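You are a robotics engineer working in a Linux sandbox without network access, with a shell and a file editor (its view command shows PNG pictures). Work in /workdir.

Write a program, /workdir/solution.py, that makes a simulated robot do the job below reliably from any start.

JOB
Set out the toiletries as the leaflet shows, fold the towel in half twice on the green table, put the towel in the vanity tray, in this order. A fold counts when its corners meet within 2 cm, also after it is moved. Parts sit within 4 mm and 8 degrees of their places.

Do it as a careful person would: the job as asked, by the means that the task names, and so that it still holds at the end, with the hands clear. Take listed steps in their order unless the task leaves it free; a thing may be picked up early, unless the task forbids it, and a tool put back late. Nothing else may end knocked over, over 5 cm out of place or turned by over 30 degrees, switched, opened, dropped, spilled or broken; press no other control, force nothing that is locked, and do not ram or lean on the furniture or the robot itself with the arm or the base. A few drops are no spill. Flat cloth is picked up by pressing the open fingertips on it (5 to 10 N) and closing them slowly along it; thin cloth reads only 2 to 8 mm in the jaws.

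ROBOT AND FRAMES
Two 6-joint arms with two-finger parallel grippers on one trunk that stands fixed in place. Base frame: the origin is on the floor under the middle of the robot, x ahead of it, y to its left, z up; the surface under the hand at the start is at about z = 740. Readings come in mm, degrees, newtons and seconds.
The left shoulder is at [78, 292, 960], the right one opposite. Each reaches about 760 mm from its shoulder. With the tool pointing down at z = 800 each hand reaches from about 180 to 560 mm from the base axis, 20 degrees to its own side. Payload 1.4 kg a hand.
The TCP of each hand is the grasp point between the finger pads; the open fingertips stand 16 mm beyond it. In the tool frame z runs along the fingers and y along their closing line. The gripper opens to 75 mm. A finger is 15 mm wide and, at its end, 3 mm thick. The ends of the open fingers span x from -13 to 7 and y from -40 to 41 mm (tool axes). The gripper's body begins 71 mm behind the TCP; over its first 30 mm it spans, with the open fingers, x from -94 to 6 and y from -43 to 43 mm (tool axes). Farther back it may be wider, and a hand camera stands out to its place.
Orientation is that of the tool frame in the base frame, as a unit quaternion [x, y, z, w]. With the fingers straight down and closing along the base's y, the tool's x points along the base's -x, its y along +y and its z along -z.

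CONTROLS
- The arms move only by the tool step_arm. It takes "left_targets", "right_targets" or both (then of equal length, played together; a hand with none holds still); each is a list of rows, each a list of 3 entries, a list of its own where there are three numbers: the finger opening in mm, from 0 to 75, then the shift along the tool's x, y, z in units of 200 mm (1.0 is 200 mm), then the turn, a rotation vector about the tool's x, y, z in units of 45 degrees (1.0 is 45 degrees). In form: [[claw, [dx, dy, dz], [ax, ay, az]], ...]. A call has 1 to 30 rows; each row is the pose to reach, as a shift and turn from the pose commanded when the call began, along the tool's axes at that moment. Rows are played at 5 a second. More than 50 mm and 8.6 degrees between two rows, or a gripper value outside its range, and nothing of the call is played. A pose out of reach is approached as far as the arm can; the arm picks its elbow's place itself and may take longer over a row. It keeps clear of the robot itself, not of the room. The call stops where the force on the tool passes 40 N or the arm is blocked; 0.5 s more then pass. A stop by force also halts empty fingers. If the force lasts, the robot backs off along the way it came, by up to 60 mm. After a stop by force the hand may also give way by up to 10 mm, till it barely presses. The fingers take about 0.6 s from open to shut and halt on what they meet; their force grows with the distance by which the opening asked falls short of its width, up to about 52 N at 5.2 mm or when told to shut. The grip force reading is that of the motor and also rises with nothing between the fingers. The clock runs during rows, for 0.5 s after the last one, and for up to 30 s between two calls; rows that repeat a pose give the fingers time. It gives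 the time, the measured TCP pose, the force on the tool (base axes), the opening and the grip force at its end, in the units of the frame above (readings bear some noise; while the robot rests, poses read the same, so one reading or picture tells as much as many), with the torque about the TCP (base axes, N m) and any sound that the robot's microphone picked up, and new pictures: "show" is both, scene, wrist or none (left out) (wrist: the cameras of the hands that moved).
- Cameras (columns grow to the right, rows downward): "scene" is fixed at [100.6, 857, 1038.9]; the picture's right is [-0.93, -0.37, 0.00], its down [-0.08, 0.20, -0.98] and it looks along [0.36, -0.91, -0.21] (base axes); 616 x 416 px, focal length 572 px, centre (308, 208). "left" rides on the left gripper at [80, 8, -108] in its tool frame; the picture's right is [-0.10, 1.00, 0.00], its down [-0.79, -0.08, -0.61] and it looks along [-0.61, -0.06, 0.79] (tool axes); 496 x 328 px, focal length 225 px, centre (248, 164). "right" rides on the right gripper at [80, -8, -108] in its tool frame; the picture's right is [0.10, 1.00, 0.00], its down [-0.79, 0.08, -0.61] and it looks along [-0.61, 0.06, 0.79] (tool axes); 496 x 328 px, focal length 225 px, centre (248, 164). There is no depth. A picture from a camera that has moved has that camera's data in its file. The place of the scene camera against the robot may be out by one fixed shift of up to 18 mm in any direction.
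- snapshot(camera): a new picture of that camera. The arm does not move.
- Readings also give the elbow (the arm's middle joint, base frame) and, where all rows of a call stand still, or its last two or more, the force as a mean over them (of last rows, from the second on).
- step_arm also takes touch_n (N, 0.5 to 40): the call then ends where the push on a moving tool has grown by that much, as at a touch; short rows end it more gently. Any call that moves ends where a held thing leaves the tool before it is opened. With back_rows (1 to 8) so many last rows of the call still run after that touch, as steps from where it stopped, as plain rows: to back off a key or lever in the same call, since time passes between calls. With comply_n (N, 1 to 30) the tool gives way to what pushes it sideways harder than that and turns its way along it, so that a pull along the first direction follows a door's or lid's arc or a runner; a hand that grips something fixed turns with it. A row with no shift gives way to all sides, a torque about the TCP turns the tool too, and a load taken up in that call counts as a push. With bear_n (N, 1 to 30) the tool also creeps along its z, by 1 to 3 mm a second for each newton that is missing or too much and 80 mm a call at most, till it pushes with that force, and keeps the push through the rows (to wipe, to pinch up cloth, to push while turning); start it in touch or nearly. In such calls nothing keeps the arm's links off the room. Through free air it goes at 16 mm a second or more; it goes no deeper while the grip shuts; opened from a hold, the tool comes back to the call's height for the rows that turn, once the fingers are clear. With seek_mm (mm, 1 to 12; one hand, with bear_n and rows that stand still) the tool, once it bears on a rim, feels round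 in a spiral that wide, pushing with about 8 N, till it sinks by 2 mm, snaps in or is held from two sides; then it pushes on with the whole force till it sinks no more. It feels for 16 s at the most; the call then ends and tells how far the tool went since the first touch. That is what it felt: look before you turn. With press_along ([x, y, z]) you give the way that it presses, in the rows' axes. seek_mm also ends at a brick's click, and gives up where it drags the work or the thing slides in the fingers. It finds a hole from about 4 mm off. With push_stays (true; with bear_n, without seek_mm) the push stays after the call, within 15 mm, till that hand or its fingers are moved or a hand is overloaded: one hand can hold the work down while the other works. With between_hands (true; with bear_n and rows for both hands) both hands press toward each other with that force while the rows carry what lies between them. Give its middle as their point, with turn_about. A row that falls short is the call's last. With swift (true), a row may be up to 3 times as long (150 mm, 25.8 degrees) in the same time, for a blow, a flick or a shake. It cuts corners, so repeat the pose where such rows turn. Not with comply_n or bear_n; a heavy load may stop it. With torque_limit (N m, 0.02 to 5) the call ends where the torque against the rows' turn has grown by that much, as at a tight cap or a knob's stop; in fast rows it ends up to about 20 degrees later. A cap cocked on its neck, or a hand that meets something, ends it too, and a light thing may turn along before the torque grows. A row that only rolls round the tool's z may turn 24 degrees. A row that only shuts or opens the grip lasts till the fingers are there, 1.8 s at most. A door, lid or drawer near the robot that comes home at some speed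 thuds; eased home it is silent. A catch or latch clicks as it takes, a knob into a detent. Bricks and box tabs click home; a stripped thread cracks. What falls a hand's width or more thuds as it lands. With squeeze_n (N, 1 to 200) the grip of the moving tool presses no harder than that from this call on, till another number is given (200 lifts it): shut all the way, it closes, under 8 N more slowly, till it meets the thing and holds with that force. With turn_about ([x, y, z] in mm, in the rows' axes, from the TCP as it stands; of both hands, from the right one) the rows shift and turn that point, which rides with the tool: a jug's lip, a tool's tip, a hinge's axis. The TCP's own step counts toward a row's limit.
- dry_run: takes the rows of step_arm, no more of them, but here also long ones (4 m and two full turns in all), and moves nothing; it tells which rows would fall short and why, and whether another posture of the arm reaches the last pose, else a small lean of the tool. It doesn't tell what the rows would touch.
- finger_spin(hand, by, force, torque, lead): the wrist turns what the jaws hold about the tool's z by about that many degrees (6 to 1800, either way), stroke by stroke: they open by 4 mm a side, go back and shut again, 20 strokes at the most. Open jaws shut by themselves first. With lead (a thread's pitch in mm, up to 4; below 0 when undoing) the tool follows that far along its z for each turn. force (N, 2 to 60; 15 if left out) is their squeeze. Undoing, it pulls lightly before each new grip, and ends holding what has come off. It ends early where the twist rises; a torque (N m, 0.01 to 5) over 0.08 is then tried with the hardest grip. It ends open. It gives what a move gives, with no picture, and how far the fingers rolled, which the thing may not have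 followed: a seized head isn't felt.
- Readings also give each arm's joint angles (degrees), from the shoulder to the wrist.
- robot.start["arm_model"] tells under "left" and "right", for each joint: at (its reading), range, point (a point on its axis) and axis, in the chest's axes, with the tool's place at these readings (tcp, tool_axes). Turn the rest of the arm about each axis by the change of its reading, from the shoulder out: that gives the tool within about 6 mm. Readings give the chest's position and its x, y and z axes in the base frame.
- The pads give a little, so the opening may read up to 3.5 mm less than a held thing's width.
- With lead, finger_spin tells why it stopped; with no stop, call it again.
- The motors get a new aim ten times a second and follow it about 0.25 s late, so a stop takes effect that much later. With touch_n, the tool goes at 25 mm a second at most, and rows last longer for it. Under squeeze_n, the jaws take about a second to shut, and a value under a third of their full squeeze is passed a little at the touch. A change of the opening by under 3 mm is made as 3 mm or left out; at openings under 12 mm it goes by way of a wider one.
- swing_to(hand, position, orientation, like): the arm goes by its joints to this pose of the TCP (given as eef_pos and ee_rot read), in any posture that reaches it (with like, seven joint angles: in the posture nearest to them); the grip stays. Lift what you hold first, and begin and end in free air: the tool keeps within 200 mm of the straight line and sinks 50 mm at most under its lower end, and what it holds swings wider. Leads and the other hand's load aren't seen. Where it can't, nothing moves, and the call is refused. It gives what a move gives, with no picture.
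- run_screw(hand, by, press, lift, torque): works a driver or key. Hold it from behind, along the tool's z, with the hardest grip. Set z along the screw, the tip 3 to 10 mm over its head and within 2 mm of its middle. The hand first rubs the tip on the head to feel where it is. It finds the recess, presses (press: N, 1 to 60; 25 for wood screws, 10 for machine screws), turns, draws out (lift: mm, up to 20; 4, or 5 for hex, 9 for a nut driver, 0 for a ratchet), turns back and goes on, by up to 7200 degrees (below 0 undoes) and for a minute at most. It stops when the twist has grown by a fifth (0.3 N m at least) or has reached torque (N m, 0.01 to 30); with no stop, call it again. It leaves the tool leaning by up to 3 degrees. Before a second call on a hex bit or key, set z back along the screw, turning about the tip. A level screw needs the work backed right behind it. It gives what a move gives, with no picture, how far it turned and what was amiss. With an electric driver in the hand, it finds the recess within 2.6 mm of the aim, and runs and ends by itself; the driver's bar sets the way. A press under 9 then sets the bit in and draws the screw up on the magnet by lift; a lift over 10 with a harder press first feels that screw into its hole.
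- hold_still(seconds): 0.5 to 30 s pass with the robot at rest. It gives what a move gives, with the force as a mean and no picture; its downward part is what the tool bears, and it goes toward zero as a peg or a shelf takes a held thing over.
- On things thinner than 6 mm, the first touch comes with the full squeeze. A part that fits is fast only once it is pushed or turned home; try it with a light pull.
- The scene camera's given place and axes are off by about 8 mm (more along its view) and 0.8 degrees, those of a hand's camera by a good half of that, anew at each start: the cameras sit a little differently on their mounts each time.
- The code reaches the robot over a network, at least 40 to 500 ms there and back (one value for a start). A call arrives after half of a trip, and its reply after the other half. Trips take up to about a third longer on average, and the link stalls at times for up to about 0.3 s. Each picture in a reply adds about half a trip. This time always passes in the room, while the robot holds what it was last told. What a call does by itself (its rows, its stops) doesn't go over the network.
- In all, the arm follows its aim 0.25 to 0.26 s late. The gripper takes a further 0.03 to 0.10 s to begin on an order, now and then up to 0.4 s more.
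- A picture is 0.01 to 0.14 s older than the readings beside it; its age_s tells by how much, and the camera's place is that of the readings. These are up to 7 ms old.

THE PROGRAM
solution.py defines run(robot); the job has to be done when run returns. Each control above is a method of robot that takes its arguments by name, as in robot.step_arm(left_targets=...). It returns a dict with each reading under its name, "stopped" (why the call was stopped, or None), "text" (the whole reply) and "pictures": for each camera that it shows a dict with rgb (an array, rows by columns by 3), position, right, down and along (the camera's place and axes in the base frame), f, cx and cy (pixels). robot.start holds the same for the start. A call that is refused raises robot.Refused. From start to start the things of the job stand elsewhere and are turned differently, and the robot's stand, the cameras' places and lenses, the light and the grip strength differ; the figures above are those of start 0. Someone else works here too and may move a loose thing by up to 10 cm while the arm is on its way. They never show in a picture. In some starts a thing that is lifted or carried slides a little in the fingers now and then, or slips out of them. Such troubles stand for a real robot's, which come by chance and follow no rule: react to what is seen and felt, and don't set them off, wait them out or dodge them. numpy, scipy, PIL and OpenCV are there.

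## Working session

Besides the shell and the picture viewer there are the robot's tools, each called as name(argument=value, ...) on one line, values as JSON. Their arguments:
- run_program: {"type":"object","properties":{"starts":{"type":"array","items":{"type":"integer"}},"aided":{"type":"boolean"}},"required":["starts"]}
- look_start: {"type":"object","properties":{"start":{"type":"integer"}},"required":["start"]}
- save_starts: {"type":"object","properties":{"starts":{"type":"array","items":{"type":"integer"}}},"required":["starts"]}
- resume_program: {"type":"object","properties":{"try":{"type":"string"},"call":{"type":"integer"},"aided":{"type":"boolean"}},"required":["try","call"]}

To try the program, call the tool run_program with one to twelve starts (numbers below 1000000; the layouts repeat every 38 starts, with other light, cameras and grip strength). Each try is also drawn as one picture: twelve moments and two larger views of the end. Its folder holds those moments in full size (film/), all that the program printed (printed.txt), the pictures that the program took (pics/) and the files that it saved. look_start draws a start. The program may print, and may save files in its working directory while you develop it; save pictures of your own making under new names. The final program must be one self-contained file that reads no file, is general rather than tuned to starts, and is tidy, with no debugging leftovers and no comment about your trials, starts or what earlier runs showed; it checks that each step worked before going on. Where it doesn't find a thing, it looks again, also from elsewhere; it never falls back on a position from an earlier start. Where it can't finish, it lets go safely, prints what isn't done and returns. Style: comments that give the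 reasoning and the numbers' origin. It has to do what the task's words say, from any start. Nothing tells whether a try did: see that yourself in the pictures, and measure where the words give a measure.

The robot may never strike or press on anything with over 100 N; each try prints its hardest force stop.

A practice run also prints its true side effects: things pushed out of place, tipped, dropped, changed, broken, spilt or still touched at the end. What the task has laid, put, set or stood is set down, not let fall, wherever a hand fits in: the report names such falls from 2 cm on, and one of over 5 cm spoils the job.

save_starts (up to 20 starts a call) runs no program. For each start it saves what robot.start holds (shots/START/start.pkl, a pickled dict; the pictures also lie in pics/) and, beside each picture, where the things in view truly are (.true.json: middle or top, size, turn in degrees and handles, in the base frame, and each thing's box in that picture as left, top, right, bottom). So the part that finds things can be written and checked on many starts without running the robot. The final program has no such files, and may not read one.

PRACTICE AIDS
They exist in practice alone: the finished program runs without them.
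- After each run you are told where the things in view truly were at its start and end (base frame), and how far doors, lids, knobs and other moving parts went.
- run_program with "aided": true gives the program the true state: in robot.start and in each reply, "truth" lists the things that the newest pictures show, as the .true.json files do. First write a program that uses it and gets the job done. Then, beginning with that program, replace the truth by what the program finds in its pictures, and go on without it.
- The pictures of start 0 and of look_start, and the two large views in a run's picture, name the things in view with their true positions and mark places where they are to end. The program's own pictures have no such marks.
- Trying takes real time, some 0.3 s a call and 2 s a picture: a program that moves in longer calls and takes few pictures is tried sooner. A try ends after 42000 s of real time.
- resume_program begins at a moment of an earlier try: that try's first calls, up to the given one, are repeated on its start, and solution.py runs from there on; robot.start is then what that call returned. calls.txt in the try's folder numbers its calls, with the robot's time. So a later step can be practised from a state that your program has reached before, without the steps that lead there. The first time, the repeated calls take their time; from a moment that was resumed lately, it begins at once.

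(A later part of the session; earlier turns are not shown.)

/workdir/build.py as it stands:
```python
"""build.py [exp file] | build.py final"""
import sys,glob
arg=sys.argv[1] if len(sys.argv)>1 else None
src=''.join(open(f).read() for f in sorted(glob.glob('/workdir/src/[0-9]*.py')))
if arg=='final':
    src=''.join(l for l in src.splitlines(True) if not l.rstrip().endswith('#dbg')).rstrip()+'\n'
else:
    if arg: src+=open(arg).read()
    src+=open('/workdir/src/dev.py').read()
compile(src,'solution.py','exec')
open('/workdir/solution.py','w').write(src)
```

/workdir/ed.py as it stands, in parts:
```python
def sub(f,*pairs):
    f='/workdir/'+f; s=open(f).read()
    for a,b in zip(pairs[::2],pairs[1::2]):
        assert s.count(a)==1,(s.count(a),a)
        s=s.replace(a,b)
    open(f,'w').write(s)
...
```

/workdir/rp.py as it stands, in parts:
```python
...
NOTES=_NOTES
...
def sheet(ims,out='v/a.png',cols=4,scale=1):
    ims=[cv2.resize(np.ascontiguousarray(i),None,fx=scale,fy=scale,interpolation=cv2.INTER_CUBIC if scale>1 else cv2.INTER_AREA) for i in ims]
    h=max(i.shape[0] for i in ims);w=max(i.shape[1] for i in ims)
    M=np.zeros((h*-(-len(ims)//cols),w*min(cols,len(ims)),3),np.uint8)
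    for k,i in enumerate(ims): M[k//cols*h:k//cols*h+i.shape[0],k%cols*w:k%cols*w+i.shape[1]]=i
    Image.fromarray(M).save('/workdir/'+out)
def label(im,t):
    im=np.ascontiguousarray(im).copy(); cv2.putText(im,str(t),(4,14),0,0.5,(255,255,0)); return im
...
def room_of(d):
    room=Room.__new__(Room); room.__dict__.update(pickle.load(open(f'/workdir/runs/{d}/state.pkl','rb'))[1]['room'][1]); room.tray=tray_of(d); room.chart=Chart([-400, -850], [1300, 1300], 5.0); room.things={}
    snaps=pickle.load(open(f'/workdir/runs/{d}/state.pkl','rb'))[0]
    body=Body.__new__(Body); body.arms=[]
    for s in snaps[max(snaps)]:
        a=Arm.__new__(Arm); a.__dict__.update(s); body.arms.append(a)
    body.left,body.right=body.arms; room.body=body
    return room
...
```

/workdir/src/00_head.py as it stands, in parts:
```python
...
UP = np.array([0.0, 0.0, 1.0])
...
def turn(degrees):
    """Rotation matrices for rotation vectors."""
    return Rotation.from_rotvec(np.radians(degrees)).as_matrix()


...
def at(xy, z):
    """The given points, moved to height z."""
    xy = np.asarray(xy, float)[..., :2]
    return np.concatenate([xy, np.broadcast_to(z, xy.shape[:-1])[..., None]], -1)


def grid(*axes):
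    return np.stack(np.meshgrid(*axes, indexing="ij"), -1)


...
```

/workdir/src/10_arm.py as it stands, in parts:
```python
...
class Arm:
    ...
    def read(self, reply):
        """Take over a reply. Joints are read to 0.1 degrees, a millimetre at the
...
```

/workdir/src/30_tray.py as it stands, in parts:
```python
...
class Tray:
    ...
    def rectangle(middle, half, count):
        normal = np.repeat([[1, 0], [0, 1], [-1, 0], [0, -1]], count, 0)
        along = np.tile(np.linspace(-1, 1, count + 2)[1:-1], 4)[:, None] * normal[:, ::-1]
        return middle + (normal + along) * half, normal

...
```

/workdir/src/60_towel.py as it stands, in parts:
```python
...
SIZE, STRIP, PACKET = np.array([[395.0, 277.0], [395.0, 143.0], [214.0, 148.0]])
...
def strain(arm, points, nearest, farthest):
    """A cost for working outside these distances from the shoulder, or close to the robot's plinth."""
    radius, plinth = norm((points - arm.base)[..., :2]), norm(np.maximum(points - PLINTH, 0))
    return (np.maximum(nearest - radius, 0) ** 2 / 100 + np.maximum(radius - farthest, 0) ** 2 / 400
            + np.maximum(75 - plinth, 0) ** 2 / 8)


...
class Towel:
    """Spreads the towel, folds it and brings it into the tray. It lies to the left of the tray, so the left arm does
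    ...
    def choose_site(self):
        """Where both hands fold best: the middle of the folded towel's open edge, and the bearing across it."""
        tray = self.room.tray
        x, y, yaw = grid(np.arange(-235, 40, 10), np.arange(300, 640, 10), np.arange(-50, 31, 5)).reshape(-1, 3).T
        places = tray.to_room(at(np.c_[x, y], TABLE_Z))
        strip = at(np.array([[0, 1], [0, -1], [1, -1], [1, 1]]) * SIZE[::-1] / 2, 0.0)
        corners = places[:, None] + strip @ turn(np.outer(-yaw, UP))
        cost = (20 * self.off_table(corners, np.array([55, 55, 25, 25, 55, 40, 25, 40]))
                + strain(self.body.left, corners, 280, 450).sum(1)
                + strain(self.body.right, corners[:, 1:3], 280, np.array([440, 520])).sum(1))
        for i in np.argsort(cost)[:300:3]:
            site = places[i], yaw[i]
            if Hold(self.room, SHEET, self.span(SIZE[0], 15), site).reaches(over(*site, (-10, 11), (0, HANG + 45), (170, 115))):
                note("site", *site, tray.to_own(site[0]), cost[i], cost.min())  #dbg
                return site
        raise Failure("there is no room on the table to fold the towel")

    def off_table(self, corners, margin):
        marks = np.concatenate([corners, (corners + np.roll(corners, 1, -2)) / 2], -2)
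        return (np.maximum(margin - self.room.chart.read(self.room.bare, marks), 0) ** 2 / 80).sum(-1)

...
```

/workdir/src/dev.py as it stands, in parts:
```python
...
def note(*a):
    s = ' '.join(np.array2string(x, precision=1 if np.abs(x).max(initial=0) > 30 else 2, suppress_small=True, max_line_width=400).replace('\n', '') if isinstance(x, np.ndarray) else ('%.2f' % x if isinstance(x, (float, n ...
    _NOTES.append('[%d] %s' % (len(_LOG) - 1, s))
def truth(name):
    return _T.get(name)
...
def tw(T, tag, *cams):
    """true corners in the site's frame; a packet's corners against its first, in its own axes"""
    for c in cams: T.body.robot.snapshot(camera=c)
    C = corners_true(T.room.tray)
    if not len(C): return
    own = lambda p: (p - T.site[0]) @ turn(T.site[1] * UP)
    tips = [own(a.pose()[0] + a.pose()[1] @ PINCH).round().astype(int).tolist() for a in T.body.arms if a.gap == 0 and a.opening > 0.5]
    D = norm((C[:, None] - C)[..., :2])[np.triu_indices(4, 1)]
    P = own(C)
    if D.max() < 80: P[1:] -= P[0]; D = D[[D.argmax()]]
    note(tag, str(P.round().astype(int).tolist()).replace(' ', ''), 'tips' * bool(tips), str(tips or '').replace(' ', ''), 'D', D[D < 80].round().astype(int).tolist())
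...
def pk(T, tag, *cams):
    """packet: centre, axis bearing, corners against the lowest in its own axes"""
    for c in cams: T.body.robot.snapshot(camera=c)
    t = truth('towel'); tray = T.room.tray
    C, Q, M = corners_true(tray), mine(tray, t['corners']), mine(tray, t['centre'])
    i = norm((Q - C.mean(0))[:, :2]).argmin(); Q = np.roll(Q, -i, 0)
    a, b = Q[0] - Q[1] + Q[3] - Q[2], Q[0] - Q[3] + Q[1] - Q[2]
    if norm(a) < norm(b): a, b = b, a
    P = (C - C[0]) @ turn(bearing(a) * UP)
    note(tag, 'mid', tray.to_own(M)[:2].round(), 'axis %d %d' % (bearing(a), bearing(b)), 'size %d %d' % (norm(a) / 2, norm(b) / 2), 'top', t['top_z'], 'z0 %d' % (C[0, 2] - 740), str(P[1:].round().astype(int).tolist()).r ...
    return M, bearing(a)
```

```bash
cd /workdir && cat src/55_setout.py
```

```text
# ---------------------------------------------------------------- setting out the toiletries

PAD = np.array([0.0, 0.0, 10.0])  # the point between the pads that is put on an item's axis (tool axes)
PITCHES, SPINS = np.arange(-120, 121, 5.0), np.arange(0, 360, 15.0)
GRASPS = np.array([tool(SPINS, pitch) for pitch in PITCHES])
SEARCH_SPOTS = [[-190, 10], [-190, 260], [-150, -220], [-20, 280], [50, -60], [-120, 480]]  # all round the tray, in its frame
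SQUEEZE = 22.0  # keeps an item from swivelling between the pads, and does not dent the carton


class Toiletries:
    """Puts the five items into their wells, in the leaflet's order."""

    def __init__(self, room, views, towel):
        self.room, self.body = room, room.body
        leaflet = [(Bottle, "lotion"), (Bottle, "mouthwash"), (Bottle, "bath gel"), (Carton, "dental kit"), (Soap, "soap")]
        self.items = [kind(name, seat) for (kind, name), seat in zip(leaflet, SEATS)]
        missing = [item for item in self.items if not item.find(room, views)]
        self.chart_items()
        for item in missing:
            try:
                self.search(item, lenient=False)
            except Failure:
                towel.draw_back()
                for other in sorted(self.items, key=lambda other: other is not item):  # it may have pushed others too
                    self.search(other)

    def chart_items(self):
        found = [item for item in self.items if item.foot is not None]
        self.room.things = {item.name: item.balls(item.foot, item.axes) for item in found}
        self.room.tray.filled = [item.seat for item in found if self.off_seat(item) < 20]

    def off_seat(self, item):
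        """How far the item's foot or top is from where it belongs."""
        miss = item.foot - self.room.tray.to_room(item.seat)
        return max(norm(miss), norm(miss + item.height * (item.axes[:, 2] - UP)))

    def search(self, item, views=(), lenient=True):
        """Look where the item was last or seemed to be, and then all over the table, until it shows."""
        room, views, done = self.room, list(views), []
        spots = list(room.tray.to_room(at(SEARCH_SPOTS, TABLE_Z)))
        if item.foot is not None:
            spots = [at(item.foot, TABLE_Z)] + sorted(spots, key=lambda spot: norm(spot - item.foot))
        while spots:
            fresh = item.hunch is not None and all(norm(item.hunch - spot) > 50 for spot in done)
            done.append(item.hunch if fresh else spots.pop(0))
            views += room.look(done[-1])
            if item.find(room, views):
                break
        else:
            if not (lenient and item.find(room, views, SURE)):
                raise Failure("the %s was not found" % item.name)
        self.chart_items()

    def take_stock(self, doubted):
        """Look afresh at the tray and find these items. Returns all that are not in their wells."""
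        room = self.room
        views = room.look_at_tray()
        for item in [item for item in doubted if not self.in_well(item, views)]:
            score, foot, axes = item.fit(views, room.tray.to_room(item.seat + 3 * UP), room.tray.axes, [5, 5, 4, 10, 10, 6], 14)
            note("   leaning %.2f" % score, foot - room.tray.to_room(item.seat), axes[:, 2])  #dbg
            if score > 1.35 * SURE:  # it leans on the rim
                item.foot, item.axes = foot, axes
            else:
                self.search(item, views)
        self.chart_items()
        return [item for item in self.items if self.off_seat(item) > 0.1]

    def in_well(self, item, views, sure=SURE):
        """Whether the item shows upright in its well."""
        tray = self.room.tray
        seat = tray.to_room(item.seat)
        score, foot, axes = item.fit(views, seat, tray.axes, [2, 2, 0.3, 0, 0, 4])
        if score > sure and norm(foot - seat) > item.leeway:  # the picture's own well may be the better mark
            foot = foot + at(seat, TRAY_TOP) - self.mouth(item, views)
        note("at well", item.name, "%.2f" % score, np.array(item.parts), foot - seat, "truth", -off_truth(tray, item, tray.to_room(item.seat), tray.axes))  #dbg
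        if score < sure or norm(foot - seat) > item.leeway:
            return False
        item.foot, item.axes = seat, tray.axes
        return True

    def grasp(self, item, foot, axes, grasps):
        """Hand poses for grasps given in the item's frame."""
        R = axes @ grasps
        p = foot + item.hold * axes[:, 2] - R @ PAD
        lowest = (p[..., 2:] + R[..., 2, :] @ np.array([[7, 0, TIP], [-13, 0, TIP]]).T).min(-1)
        # The fingertips stay off the ground, and off the part of the item that goes into the well.
        floor = self.room.tray.ground(foot + item.hold * axes[:, 2]) + 1 + (TRAY_TOP - item.seat[2] + 2) * max(axes[2, 2], 0)
        return p + np.maximum(floor - lowest, 0)[..., None] * UP, R

    def costs(self, arm, item, foot, axes):
        """What each grasp costs on the item in this pose; infinite where it is not possible."""
        p, R = self.grasp(item, foot, axes, GRASPS)
        aside = np.abs(wrap(bearing(R[..., 1]) - 90 - bearing(p - arm.base)))
        slant = np.degrees(np.arccos(np.clip(-R[..., 2, 2], -1, 1)))
        uneven = np.abs(R[..., 2, 1])  # how far from level the fingers close
        worth = (uneven < 0.15 + 0.3 * axes[2, 2]) & (aside < 110) & (slant < 62) & (norm(p - arm.base) < 760)
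        costs = np.full(worth.shape, np.inf)
        if worth.any():
            clear = self.room.clearance(arm, p[worth], R[worth], 2 * item.half[1] + 18, [item.name, "arms"])
            sight = np.linspace(p[worth] + R[worth] @ arm.eye, foot + 15 * UP, 12)
            hidden = np.clip(8 - self.room.distance(sight, [item.name]).min(0), 0, 20)
            costs[worth] = np.where(clear > 3, 3 * np.maximum(14 - clear, 0) + 3 * hidden, np.inf)
        for lift in (0, 45):
            possible = np.isfinite(costs)
            if possible.any():  # an arm that is nearly straight cannot be placed finely
                q, reached = arm.solve(p[possible] + lift * UP, R[possible], margin=4.0)
                cramped = 0.3 * np.maximum(50 - arm.elbow_room(q), 0)
                costs[possible] += np.where(reached, 0.02 * np.maximum(68 - q[:, 2], 0) ** 2 + cramped, np.inf)
        return costs + 0.3 * slant + 0.002 * aside ** 2 + 40 * uneven

    def stages(self, item):
        """Poses in which to set the item down for a new grip: first upright, then as it lies but turned."""
        room, chart = self.room, self.room.chart
        bay = room.tray.to_room(at(grid([-80, -15, 50], [-15, 75]).reshape(-1, 2), TRAY_FLOOR))
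        near = at([arm.base + reach * heading(yaw) for arm in self.body.arms for reach in (300, 380, 460)
                   for yaw in range(-45, 46, 15)], TABLE_Z)
        free = np.minimum(room.bare, chart.depth(room.green > 0.6 * room.seen))  # and not on the towel
        free = np.minimum(chart.read(free, near), room.distance(near + 15 * UP, [item.name]))
        near = sorted(near[free > 45], key=lambda place: norm(place - item.foot))[:9:2]
        yield [(place, room.tray.axes) for place in [*bay, *near]]
        if item.axes[2, 2] < 0.3:
            lift = np.abs(item.axes[2]) @ item.half * UP
            yield [(place + lift - item.half[2] * axes[:, 2], axes)
                   for place in [bay[0], *near] for axes in turn(np.outer(SPINS[::3], UP)) @ item.axes]

    def plan(self, item, away_from=None):
        """The next move: item, arm, grasp, and the pose in which to set it down. That is its well if one grasp
        suits both ends, or else the stage from which the way on is cheapest. None if there is no way."""
        tray = self.room.tray

        def tables(foot, axes):
            return np.array([self.costs(arm, item, foot, axes) for arm in self.body.arms])

        def stop(foot, axes, costs, onward):
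            """What it costs from here on, over [arm, pitch, spin] and the item's turn on arrival in steps of the spins."""
            return np.stack([np.roll(costs, -step, 2) for step in range(len(SPINS))], -1) + onward, foot, axes

        def stage(foot, axes, ways_on):
            costs = tables(foot, axes)
            onward = [(np.roll(costs, -step, 2) + ways_on).min() for step in range(len(SPINS))]
            return stop(foot, axes, costs, onward + only_every(90) + 30)

        def only_every(degrees):
            return np.where(item.round | (SPINS % degrees == 0), 0, np.inf)

        seat, here = tray.to_room(item.seat), tables(item.foot, item.axes)
        stops = [stop(seat, tray.axes, tables(seat, tray.axes) + only_every(90), only_every(180))]
        for poses in self.stages(item):
            ways_on = np.min([costs.min(-1) for costs, _, _ in stops], 0)
            if away_from or (here + ways_on).min() > 75:
                stops += [stage(*pose, ways_on) for pose in poses]
        stops = [(here[..., None] + costs + (np.inf if away_from and norm(goal - away_from.foot) < 130 else 0)
                  + (500 if away_from and goal is seat else 0), goal, axes) for costs, goal, axes in stops]
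        costs, goal, axes = min(stops, key=lambda stop: stop[0].min())
        if costs.min() >= 500:
            return None
        arm, pitch, spin, step = np.unravel_index(costs.argmin(), costs.shape)
        note("plan", item.name, self.body.arms[arm].name, "pitch", PITCHES[pitch], "yaws", wrap(SPINS[spin] + bearing(item.axes[:, 0])), wrap(SPINS[spin] + SPINS[step]), "cost", costs.min(), "direct" if goal is seat else tray.to_own(goal), "" if axes[2, 2] > 0.5 else axes[:, 2])  #dbg
        return item, self.body.arms[arm], GRASPS[pitch, spin], goal, axes @ turn(SPINS[step] * UP)

    def hover(self, arm, item, grasp):
        """Bring the open hand over the item, drawn back or tilted as far as needed to see all of it, and look."""
        p, R = self.grasp(item, item.foot, item.axes, grasp)
        back, tilt = grid([0, 30, 60, 90], [0, 10, 20, 30, 40]).reshape(-1, 2).T
        p, R = at(p, TABLE_Z + 125) + np.outer(back, unit(at(R[:, 0], 0.0))), R @ turn(np.outer(tilt, [0, 1, 0]))
        eye, axes = arm.camera(p, R)
        ends = np.array([((item.foot + end * item.axes[:, 2] - eye)[:, None] @ axes)[:, 0] for end in (0, item.height)])
        cut_off = ((ends[..., 1] - item.radius) / ends[..., 2]).min(0) < -0.68  # the picture's upper edge
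        self.room.make_way(arm)
        best = self.room.best_pose(arm, p, R, back + 4 * tilt + 500 * cut_off, item.width(grasp) + 18, margin=4.0) or 0
        self.room.travel(arm, p[best], R[best])
        self.body.grip(arm, item.width(grasp) + 18)
        return self.body.look(arm)

    def pick_up(self, arm, item, grasp, views):
        """Grip the item. Returns its pose in the tool's frame."""
        body, tray, axes, width = self.body, self.room.tray, item.axes, item.width(grasp)
        if not item.rest(tray, views, item.foot, item.axes):
            raise Failure("the %s is no longer where it was" % item.name)
        p, R = self.grasp(item, item.foot, axes if item.round else item.axes, grasp)
        body.move(arm, (p + 55 * UP, R), (p + 4 * UP, R), speed=90)
        body.nudge(arm, PAD, p + R @ PAD)
        # With a second view from between the fingers, its place against the hand needs no known height.
        views.append(body.look(arm))
        if np.median(views[1].light[views[1].free]) < 12:  # the camera is right over the robot's own base
            views.pop()
        score, foot, axes = item.fit(views, item.foot, item.axes, [4, 4, 3 * len(views) - 3, 0, 0, 4], 12, by_colour=0)
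        note("  near score", item.fit(views[-1:], foot, axes, [1, 1, 1, 0, 0, 1], 4, by_colour=0)[0])  #dbg
        if item.fit(views[-1:], foot, axes, [1, 1, 1, 0, 0, 1], 4, by_colour=0)[0] < SURE:
            raise Failure("the %s is not between the fingers" % item.name)
        body.grip(arm, 0, squeeze_n=SQUEEZE)
        body.grip(arm, 0, rows=2)
        note("gripped", item.name, "%.2f" % score, arm.opening, width, "hand off", (arm.pose()[0] - p) @ R, "item", foot - item.foot)  #dbg
        if not -5 < arm.opening - width < 3:
            raise Failure("the %s was not gripped" % item.name)
        p, R = arm.pose()
        foot, axes = (foot - p) @ R, R.T @ axes
        held = (foot + item.hold * axes[:, 2]) * [1, 0, 1]  # the pads centre the item and bring its axis into their plane
        axes = align(axes[:, 2], unit(axes[:, 2] * [1, 0, 1])) @ axes
        return held - item.hold * axes[:, 2], axes

    @staticmethod
    def hand_for(held, foot, R, axis=UP):
        """The hand's pose, near the axes R, that brings the held item's foot there and its axis this way."""
        R = align(R @ held[1][:, 2], axis) @ R
        return foot - R @ held[0], R

    @staticmethod
    def in_hand(view, item, held):
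        """How the item sits in the fingers now. It may have slid down, or swivelled about the pads."""
        p, R = view.arm.pose(view.q)
        foot, axes, pad = p + R @ held[0], R @ held[1], p + R @ PAD
        results = [item.fit([view], foot, axes, [0.8, 0.8, 0.6, 0.5, 0.5, 0.5], by_colour=0)]
        guesses = [(0, 0), (6, 0), (12, 0), (19, 0), (0, -7), (0, 7)]
        if results[0][0] < 1.2 * SURE:
            guesses += [(0, side * swivel) for side in (-1, 1) for swivel in range(14, 50, 7)]
        for slide, swivel in guesses:
            swung = turn(swivel * R[:, 1])
            results.append(item.fit([view], pad + swung @ (foot - pad) - slide * UP, swung @ axes,
                                    [1.2, 1.2, 2, 0.5, 0.5, 0.5], by_colour=0))
        # One picture can mislead, so a change has to fit it clearly better.
        favour = [1.12] + [0.9 if swivel else 1.0 for _, swivel in guesses]
        best = np.argmax([result[0] for result in results] * np.array(favour))
        note("in hand", np.array([r[0] for r in results]), results[best][1] - foot, np.degrees(results[best][2][:2, 2] - axes[:2, 2]), "SLID" if best else "")  #dbg
        _, foot, axes = results[best]
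        return (foot - p) @ R, R.T @ axes

    def mouth(self, item, views):
        """Where the item's well opens, as this hand must reckon it. A view tells the direction five times
        better than the distance."""
        tray, weights, total = self.room.tray, 0, 0
        for view in views:
            fit = max((TrayFit(view, tray, near, 0.3) for near in (True, False)), key=lambda fit: fit.count)
            point = fit.to_room(at(item.seat, TRAY_TOP))
            note("  mouth", fit.count, fit.wells, fit.fair, point - tray.to_room(at(item.seat, TRAY_TOP)))  #dbg
            if fit.fair:
                weight = np.eye(3) - 0.96 * np.outer(*[unit(point - view.eye)] * 2)
                weights, total = weights + weight, total + weight @ point
        if not np.any(weights):
            raise Failure("the tray is no longer where it was")
        return np.linalg.solve(weights, total)

    def insert(self, arm, item, held, R):
        """Stand the held item in its well. There is 1.4 mm of play, about what the camera and the arm are good for,
        so each touch on the rim rules out one place and the likeliest that is left comes next."""
        body, depth = self.body, TRAY_TOP - item.seat[2]
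        views = [body.look(arm)]
        held = self.in_hand(views[0], item, held)
        body.move(arm, self.hand_for(held, self.mouth(item, views) + 14 * UP, R), speed=50)
        views.append(body.look(arm))
        mouth = self.mouth(item, views)
        offsets = grid(np.arange(-8, 8.1, 0.5), np.arange(-4, 4.1, 0.5)).reshape(-1, 2)
        places = mouth + offsets @ [np.cross(R[:, 1], UP), at(R[:, 1], 0.0)]
        odds = (1 + norm((offsets - [0.8, 0]) / [2.5, 1.3]) ** 2) ** -2
        rim = mouth[2]
        for _ in range(9):
            held = self.in_hand(views[-1], item, held)
            note("  off truth", off_truth(self.room.tray, item, arm.pose()[0] + arm.pose()[1] @ held[0] - mouth + self.room.tray.to_room(at(item.seat, TRAY_TOP)), arm.pose()[1] @ held[1]))  #dbg
            if not item.round:
                R = turn(wrap(self.room.tray.yaw - bearing(R @ held[1][:, 0]), 180) * UP) @ R
            aim = places[odds.argmax()]
            p, R = self.hand_for(held, aim, R)
            body.move(arm, (p + 14 * UP, R), (p + 9 * UP, R), speed=30)
            for height in (5.5, 3.5, 3, 2.5, 2):
                miss = body.nudge(arm, held[0], aim + height * UP) - aim
                note("    nudge", miss)  #dbg
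                if miss[2] < 5 and norm(miss[:2]) < 0.7:
                    break
            note("  try", offsets[odds.argmax()], "J3 %d" % arm.q[2])  #dbg
            foot = body.lower(arm, held[0], aim - depth * UP)
            rim = max(rim, foot[2])
            if foot[2] < min(rim, mouth[2] + 3) - 0.6 * depth:
                return
            odds *= 1 - 0.8 * np.exp(-(norm((places - foot)[:, :2]) / 1.5) ** 4)
            body.move(arm, (p + 14 * UP, R), speed=40)
            views.append(body.look(arm))
        raise Failure("the %s does not go into its well" % item.name)

    def set_down(self, arm, p, R):
        self.body.move(arm, (p + 10 * UP, R), speed=60)
        self.body.lower(arm, PAD, p + R @ PAD - 3 * UP)

    def carry(self, arm, item, held, p, R):
        """Take the held item to a pose, as low as the way allows: it may slip out."""
        heights = max(p[2], self.hand_for(held, (TRAY_TOP + 22) * UP, R)[0][2]) + np.array([0, 30, 60, 85])
        self.room.travel(arm, p, R, heights, ignore=[item.name], load=item.balls(*held))
        if arm.opening < 15:
            raise Slipped("the %s has slipped out" % item.name)

    def release(self, arm):
        p, R = arm.pose()
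        self.body.move(arm, (p, R))  # takes off the pressure, which would push the freed hand down
        self.body.grip(arm, min(arm.opening + 18, OPEN), rows=2)
        self.body.move(arm, (at(p, max(p[2], TABLE_Z + 130)), R), speed=100)

    def next_move(self, item):
        """A move of the item or, if it has fallen against others, of one of those."""
        others = [other for other in self.items if self.off_seat(other) > 25 and 0 < norm(other.foot - item.foot) < 130]
        move = self.plan(item)
        for other in sorted(others, key=lambda other: norm(other.foot - item.foot - item.hold * item.axes[:, 2])):
            move = move or self.plan(other, away_from=item)
        if not move:
            raise Failure("the %s cannot be brought to its well" % item.name)
        return move

    def bring(self, item, arm, grasp, goal, axes):
        """Make a move. True if the item then stands in its well."""
        to_well = norm(goal - self.room.tray.to_room(item.seat)) < 1
        views = [self.hover(arm, item, grasp)]
        if self.off_seat(item) < 25 and self.in_well(item, views):  # the look from afar has erred
            return True
        try:
            held = self.pick_up(arm, item, grasp, views)
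            taken = arm.pose()
            try:
                p, R = self.hand_for(held, at(goal, TRAY_TOP + 28), axes @ grasp, axes[:, 2])
                self.carry(arm, item, held, p, R)
                if to_well:
                    self.insert(arm, item, held, R)
                else:
                    self.set_down(arm, *self.hand_for(self.in_hand(self.body.look(arm), item, held), goal, R, axes[:, 2]))
            except Failure:
                if arm.opening > 15:  # still in the hand: back to where it stood
                    self.carry(arm, item, held, taken[0] + 25 * UP, taken[1])
                    self.set_down(arm, *taken)
                else:
                    item.foot = at(arm.pose()[0], TABLE_Z)
                raise
        finally:
            self.release(arm)
        item.foot, item.axes = goal, axes
        views = [self.body.look(arm)]  # the hand's shadow dulls the item now
        if not (self.in_well(item, views, 0.6 * SURE) if to_well else item.rest(self.room.tray, views, goal, axes)):
            raise Failure("the %s is not where it was put" % item.name)
        self.chart_items()
        return to_well

    def set_out(self, astray=None):
        """Bring the items to their wells, until a look at the tray shows them all there."""
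        astray, troubles = list(self.items if astray is None else astray), 0
        for _ in range(30):
            if not astray:
                return
            try:
                if self.bring(*self.next_move(astray[0])):
                    astray = astray[1:] or self.take_stock(self.items)
            except Failure as trouble:  #dbg
                note("TROUBLE", trouble)  #dbg
                troubles += 1  #dbg
                if troubles > 8: raise  #dbg
                astray = self.take_stock([item for item in self.items if item not in astray[1:]])  #dbg
            except Failure:
                troubles += 1
                if troubles > 8:
                    raise
                astray = self.take_stock([item for item in self.items if item not in astray[1:]])
        raise Failure("the %s does not stay in its well" % astray[0].name)
```

```bash
cd /workdir && grep -h "\] site" runs/04[12]_start*/notes.txt | cut -c1-150; cat > si1.py <<'EOF'
from rp import *
ims=[]
for d in ['024_start34','022_start19','042_start36']:
    room=room_of(d)
    T=Towel(room); site=T.choose_site()
    cells=grid(np.arange(900,-200,-2.5),np.arange(1000,-400,-2.5))
    b=room.chart.read(room.bare,cells)
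    im=np.zeros(b.shape+(3,),np.uint8); im[b>0]=(60,120,60); im[room.chart.read(room.green<=0.2*room.seen,cells)*(b>0)>0.5]=(200,200,200)
    px=lambda p:(int((1000-p[1])/2.5),int((900-p[0])/2.5))
    for a in room.body.arms:
        for r in (70,280,450,600): cv2.circle(im,px(a.base),int(r/2.5),(255,255,0) if a.name=='left' else (0,255,255),1)
    cv2.rectangle(im,px([163,425]),px([-200,-425]),(255,0,0),1)
    c=site[0]+at(np.array([[0,1],[0,-1],[1,-1],[1,1]])*SIZE[::-1]/2,0.)@turn(site[1]*UP).T
    cv2.polylines(im,[np.array([px(p) for p in c])],True,(255,0,255),1)
    ims.append(label(im,d)); print(d,NOTES[-1],[a.base for a in room.body.arms])
sheet(ims,cols=3)
EOF
python3 si1.py
```

```text
[240] site [315.9 247.4 740. ] -9.87 [-165.  520.  740.] 0.05
[228] site [275.8 284.  740. ] 0.21 [-185.  410.  740.] 0.09
[241] site [332.9 256.1 740. ] -4.78 [-185.  480.  740.] 1.21
[282] site [374.8 226.4 740. ] 0.46 [-195.  400.  740.] 21.51
[247] site [291.4 248.5 740. ] -4.65 [-175.  420.  740.] 0.00
[253] site [269.1 325.7 740. ] -0.16 [-145.  400.  740.] 6.76
[308] site [338.6 253.  740. ] -5.08 [-185.  480.  740.] 2.12
[204] site [321.  252.2 740. ] -0.26 [-195.  530.  740.] 1.28
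[222] site [383.7 218.4 740. ] -0.52 [-195.  400.  740.] 26.36
[220] site [371.  234.5 740. ] -0.00 [-195.  410.  740.] 18.47
[219] site [291.2 238.1 740. ] -4.87 [-175.  410.  740.] 0.00
[211] site [264.2 325.5 740. ] -0.02 [-195.  400.  740.] 6.70
[255] site [382.5 219.3 740. ] -0.38 [-195.  400.  740.] 25.71
[292] site [263.5 324.8 740. ] -0.06 [-195.  400.  740.] 6.47
[210] site [320.1 254.8 740. ] 0.20 [-195.  530.  740.] 1.38
[226] site [320.1 277.1 740. ] 0.04 [-195.  400.  740.] 3.46
[215] site [295.3 243.1 740. ] -4.85 [-175.  420.  740.] 0.00
[225] site [381.  229.6 740. ] 0.29 [-195.  400.  740.] 25.75
[243] site [339.5 255.8 740. ] -4.66 [-185.  530.  740.] 1.95
[313] site [364.6 236.1 740. ] -0.04 [-195.  410.  740.] 14.88
[226] site [365.4 233.  740. ] 0.13 [-195.  410.  740.] 15.40
[245] site [293.3 249.3 740. ] -4.67 [-175.  420.  740.] 0.00
[289] site [428.1 272.4 740. ] -0.17 [-195.  400.  740.] 92.92
024_start34 [-1] site [171.2 425.3 740. ] 30 [-145.  400.  740.] 186.47 186.47 [array([ 60.1, 300.1, 919.1]), array([  60.1, -299.9,  919.1])]
022_start19 [-1] site [214.8 381.1 740. ] 30 [-155.  400.  740.] 120.30 120.30 [array([ 60.1, 300.1, 919.2]), array([  60.1, -299.9,  919.2])]
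042_start36 [-1] site [418.  242.5 740. ] 0 [-205.  370.  740.] 76.18 76.18 [array([ 60.16, 299.89, 918.9 ]), array([  60.04, -300.11,  918.9 ])]
```

View /workdir/v/a.png

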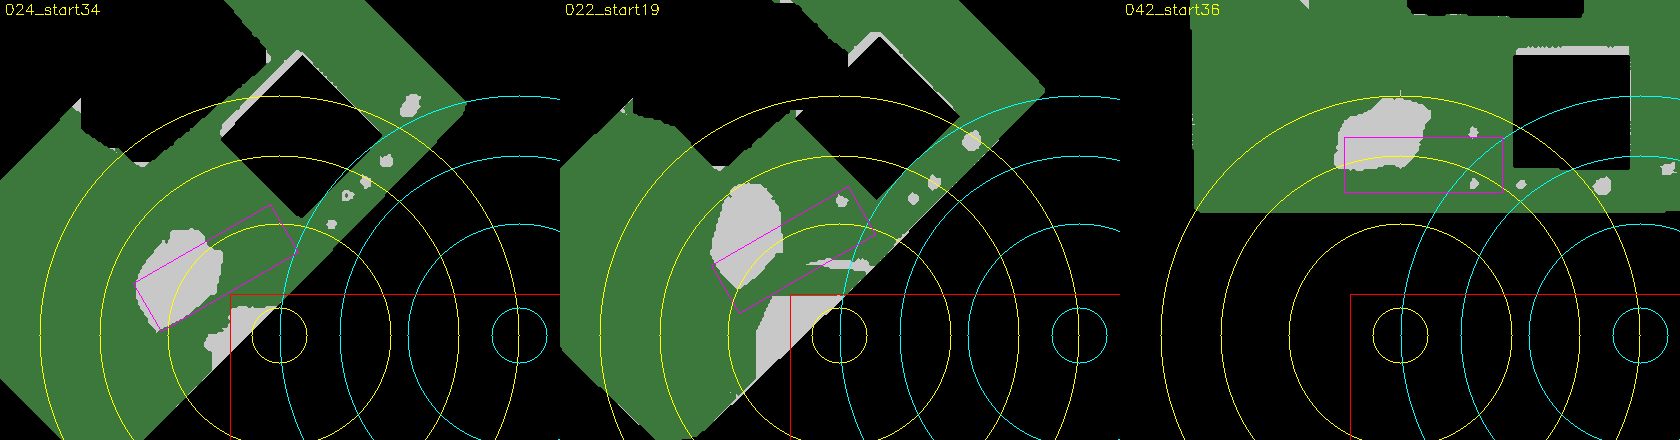

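```bash
cd /workdir && cat ed.py && python3 - <<'EOF'
from ed import *
sub('src/60_towel.py','''        cost = (20 * self.off_table(corners, np.array([55, 55, 25, 25, 55, 40, 25, 40]))
                + strain(self.body.left, corners, 280, 450).sum(1)
                + strain(self.body.right, corners[:, 1:3], 280, np.array([440, 520])).sum(1))''','''        spine = np.linspace(corners[:, 1:3].mean(1), corners[:, ::3].mean(1), 5)  # the way of the second fold
        cost = (20 * self.off_table(corners, np.array([55, 55, 25, 25, 55, 55, 55, 25]))
                + strain(self.body.left, corners, 280, 450).sum(1) + strain(self.body.left, spine, 290, 900).sum(0)
                + strain(self.body.right, corners[:, 1:3], 280, np.array([440, 520])).sum(1))''')
EOF
sed -i "s/\['024_start34','022_start19','042_start36'\]/['024_start34','022_start19','042_start36','042_start24','041_start12','041_start17']/" si1.py; python3 si1.py | cut -c1-90
```

```text
def sub(f,*pairs):
    f='/workdir/'+f; s=open(f).read()
    for a,b in zip(pairs[::2],pairs[1::2]):
        assert s.count(a)==1,(s.count(a),a)
        s=s.replace(a,b)
    open(f,'w').write(s)
def between(f,a,b,new):
    f='/workdir/'+f; s=open(f).read(); assert s.count(a)==1,(s.count(a),a); i=s.index(a); j=s.index(b,i) if b else len(s)
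    open(f,'w').write(s[:i]+new+s[j:])
024_start34 [-1] site [199.3 467.9 740. ] 20 [-95. 410. 740.] 241.23 241.23 [array([ 60.1,
022_start19 [-1] site [243.1 423.5 740. ] 15 [-105.  410.  740.] 127.72 127.72 [array([ 60
042_start36 [-1] site [418.1 272.5 740. ] 0 [-205.  400.  740.] 92.77 92.77 [array([ 60.16
042_start24 [-1] site [273.5 324.8 740. ] 0 [-185.  400.  740.] 7.13 7.13 [array([ 60.06, 
041_start12 [-1] site [325.9 257.4 740. ] -10 [-155.  530.  740.] 0.06 0.06 [array([ 60.06
041_start17 [-1] site [279.1 325.7 740. ] 0 [-135.  400.  740.] 7.92 7.92 [array([ 59.96, 
```

```bash
cd /workdir && python3 - <<'EOF'
from ed import *
sub('src/dev.py','''    t = truth('towel'); tray = T.room.tray
    C, Q, M''','''    t = truth('towel'); tray = T.room.tray
    if not t or not truth('vanity tray_top'): return note(tag)
    C, Q, M''','''    if not len(C): return
''','''    if not len(C): return note(tag)
''')
EOF
python3 build.py
```

```text
(no output)
```

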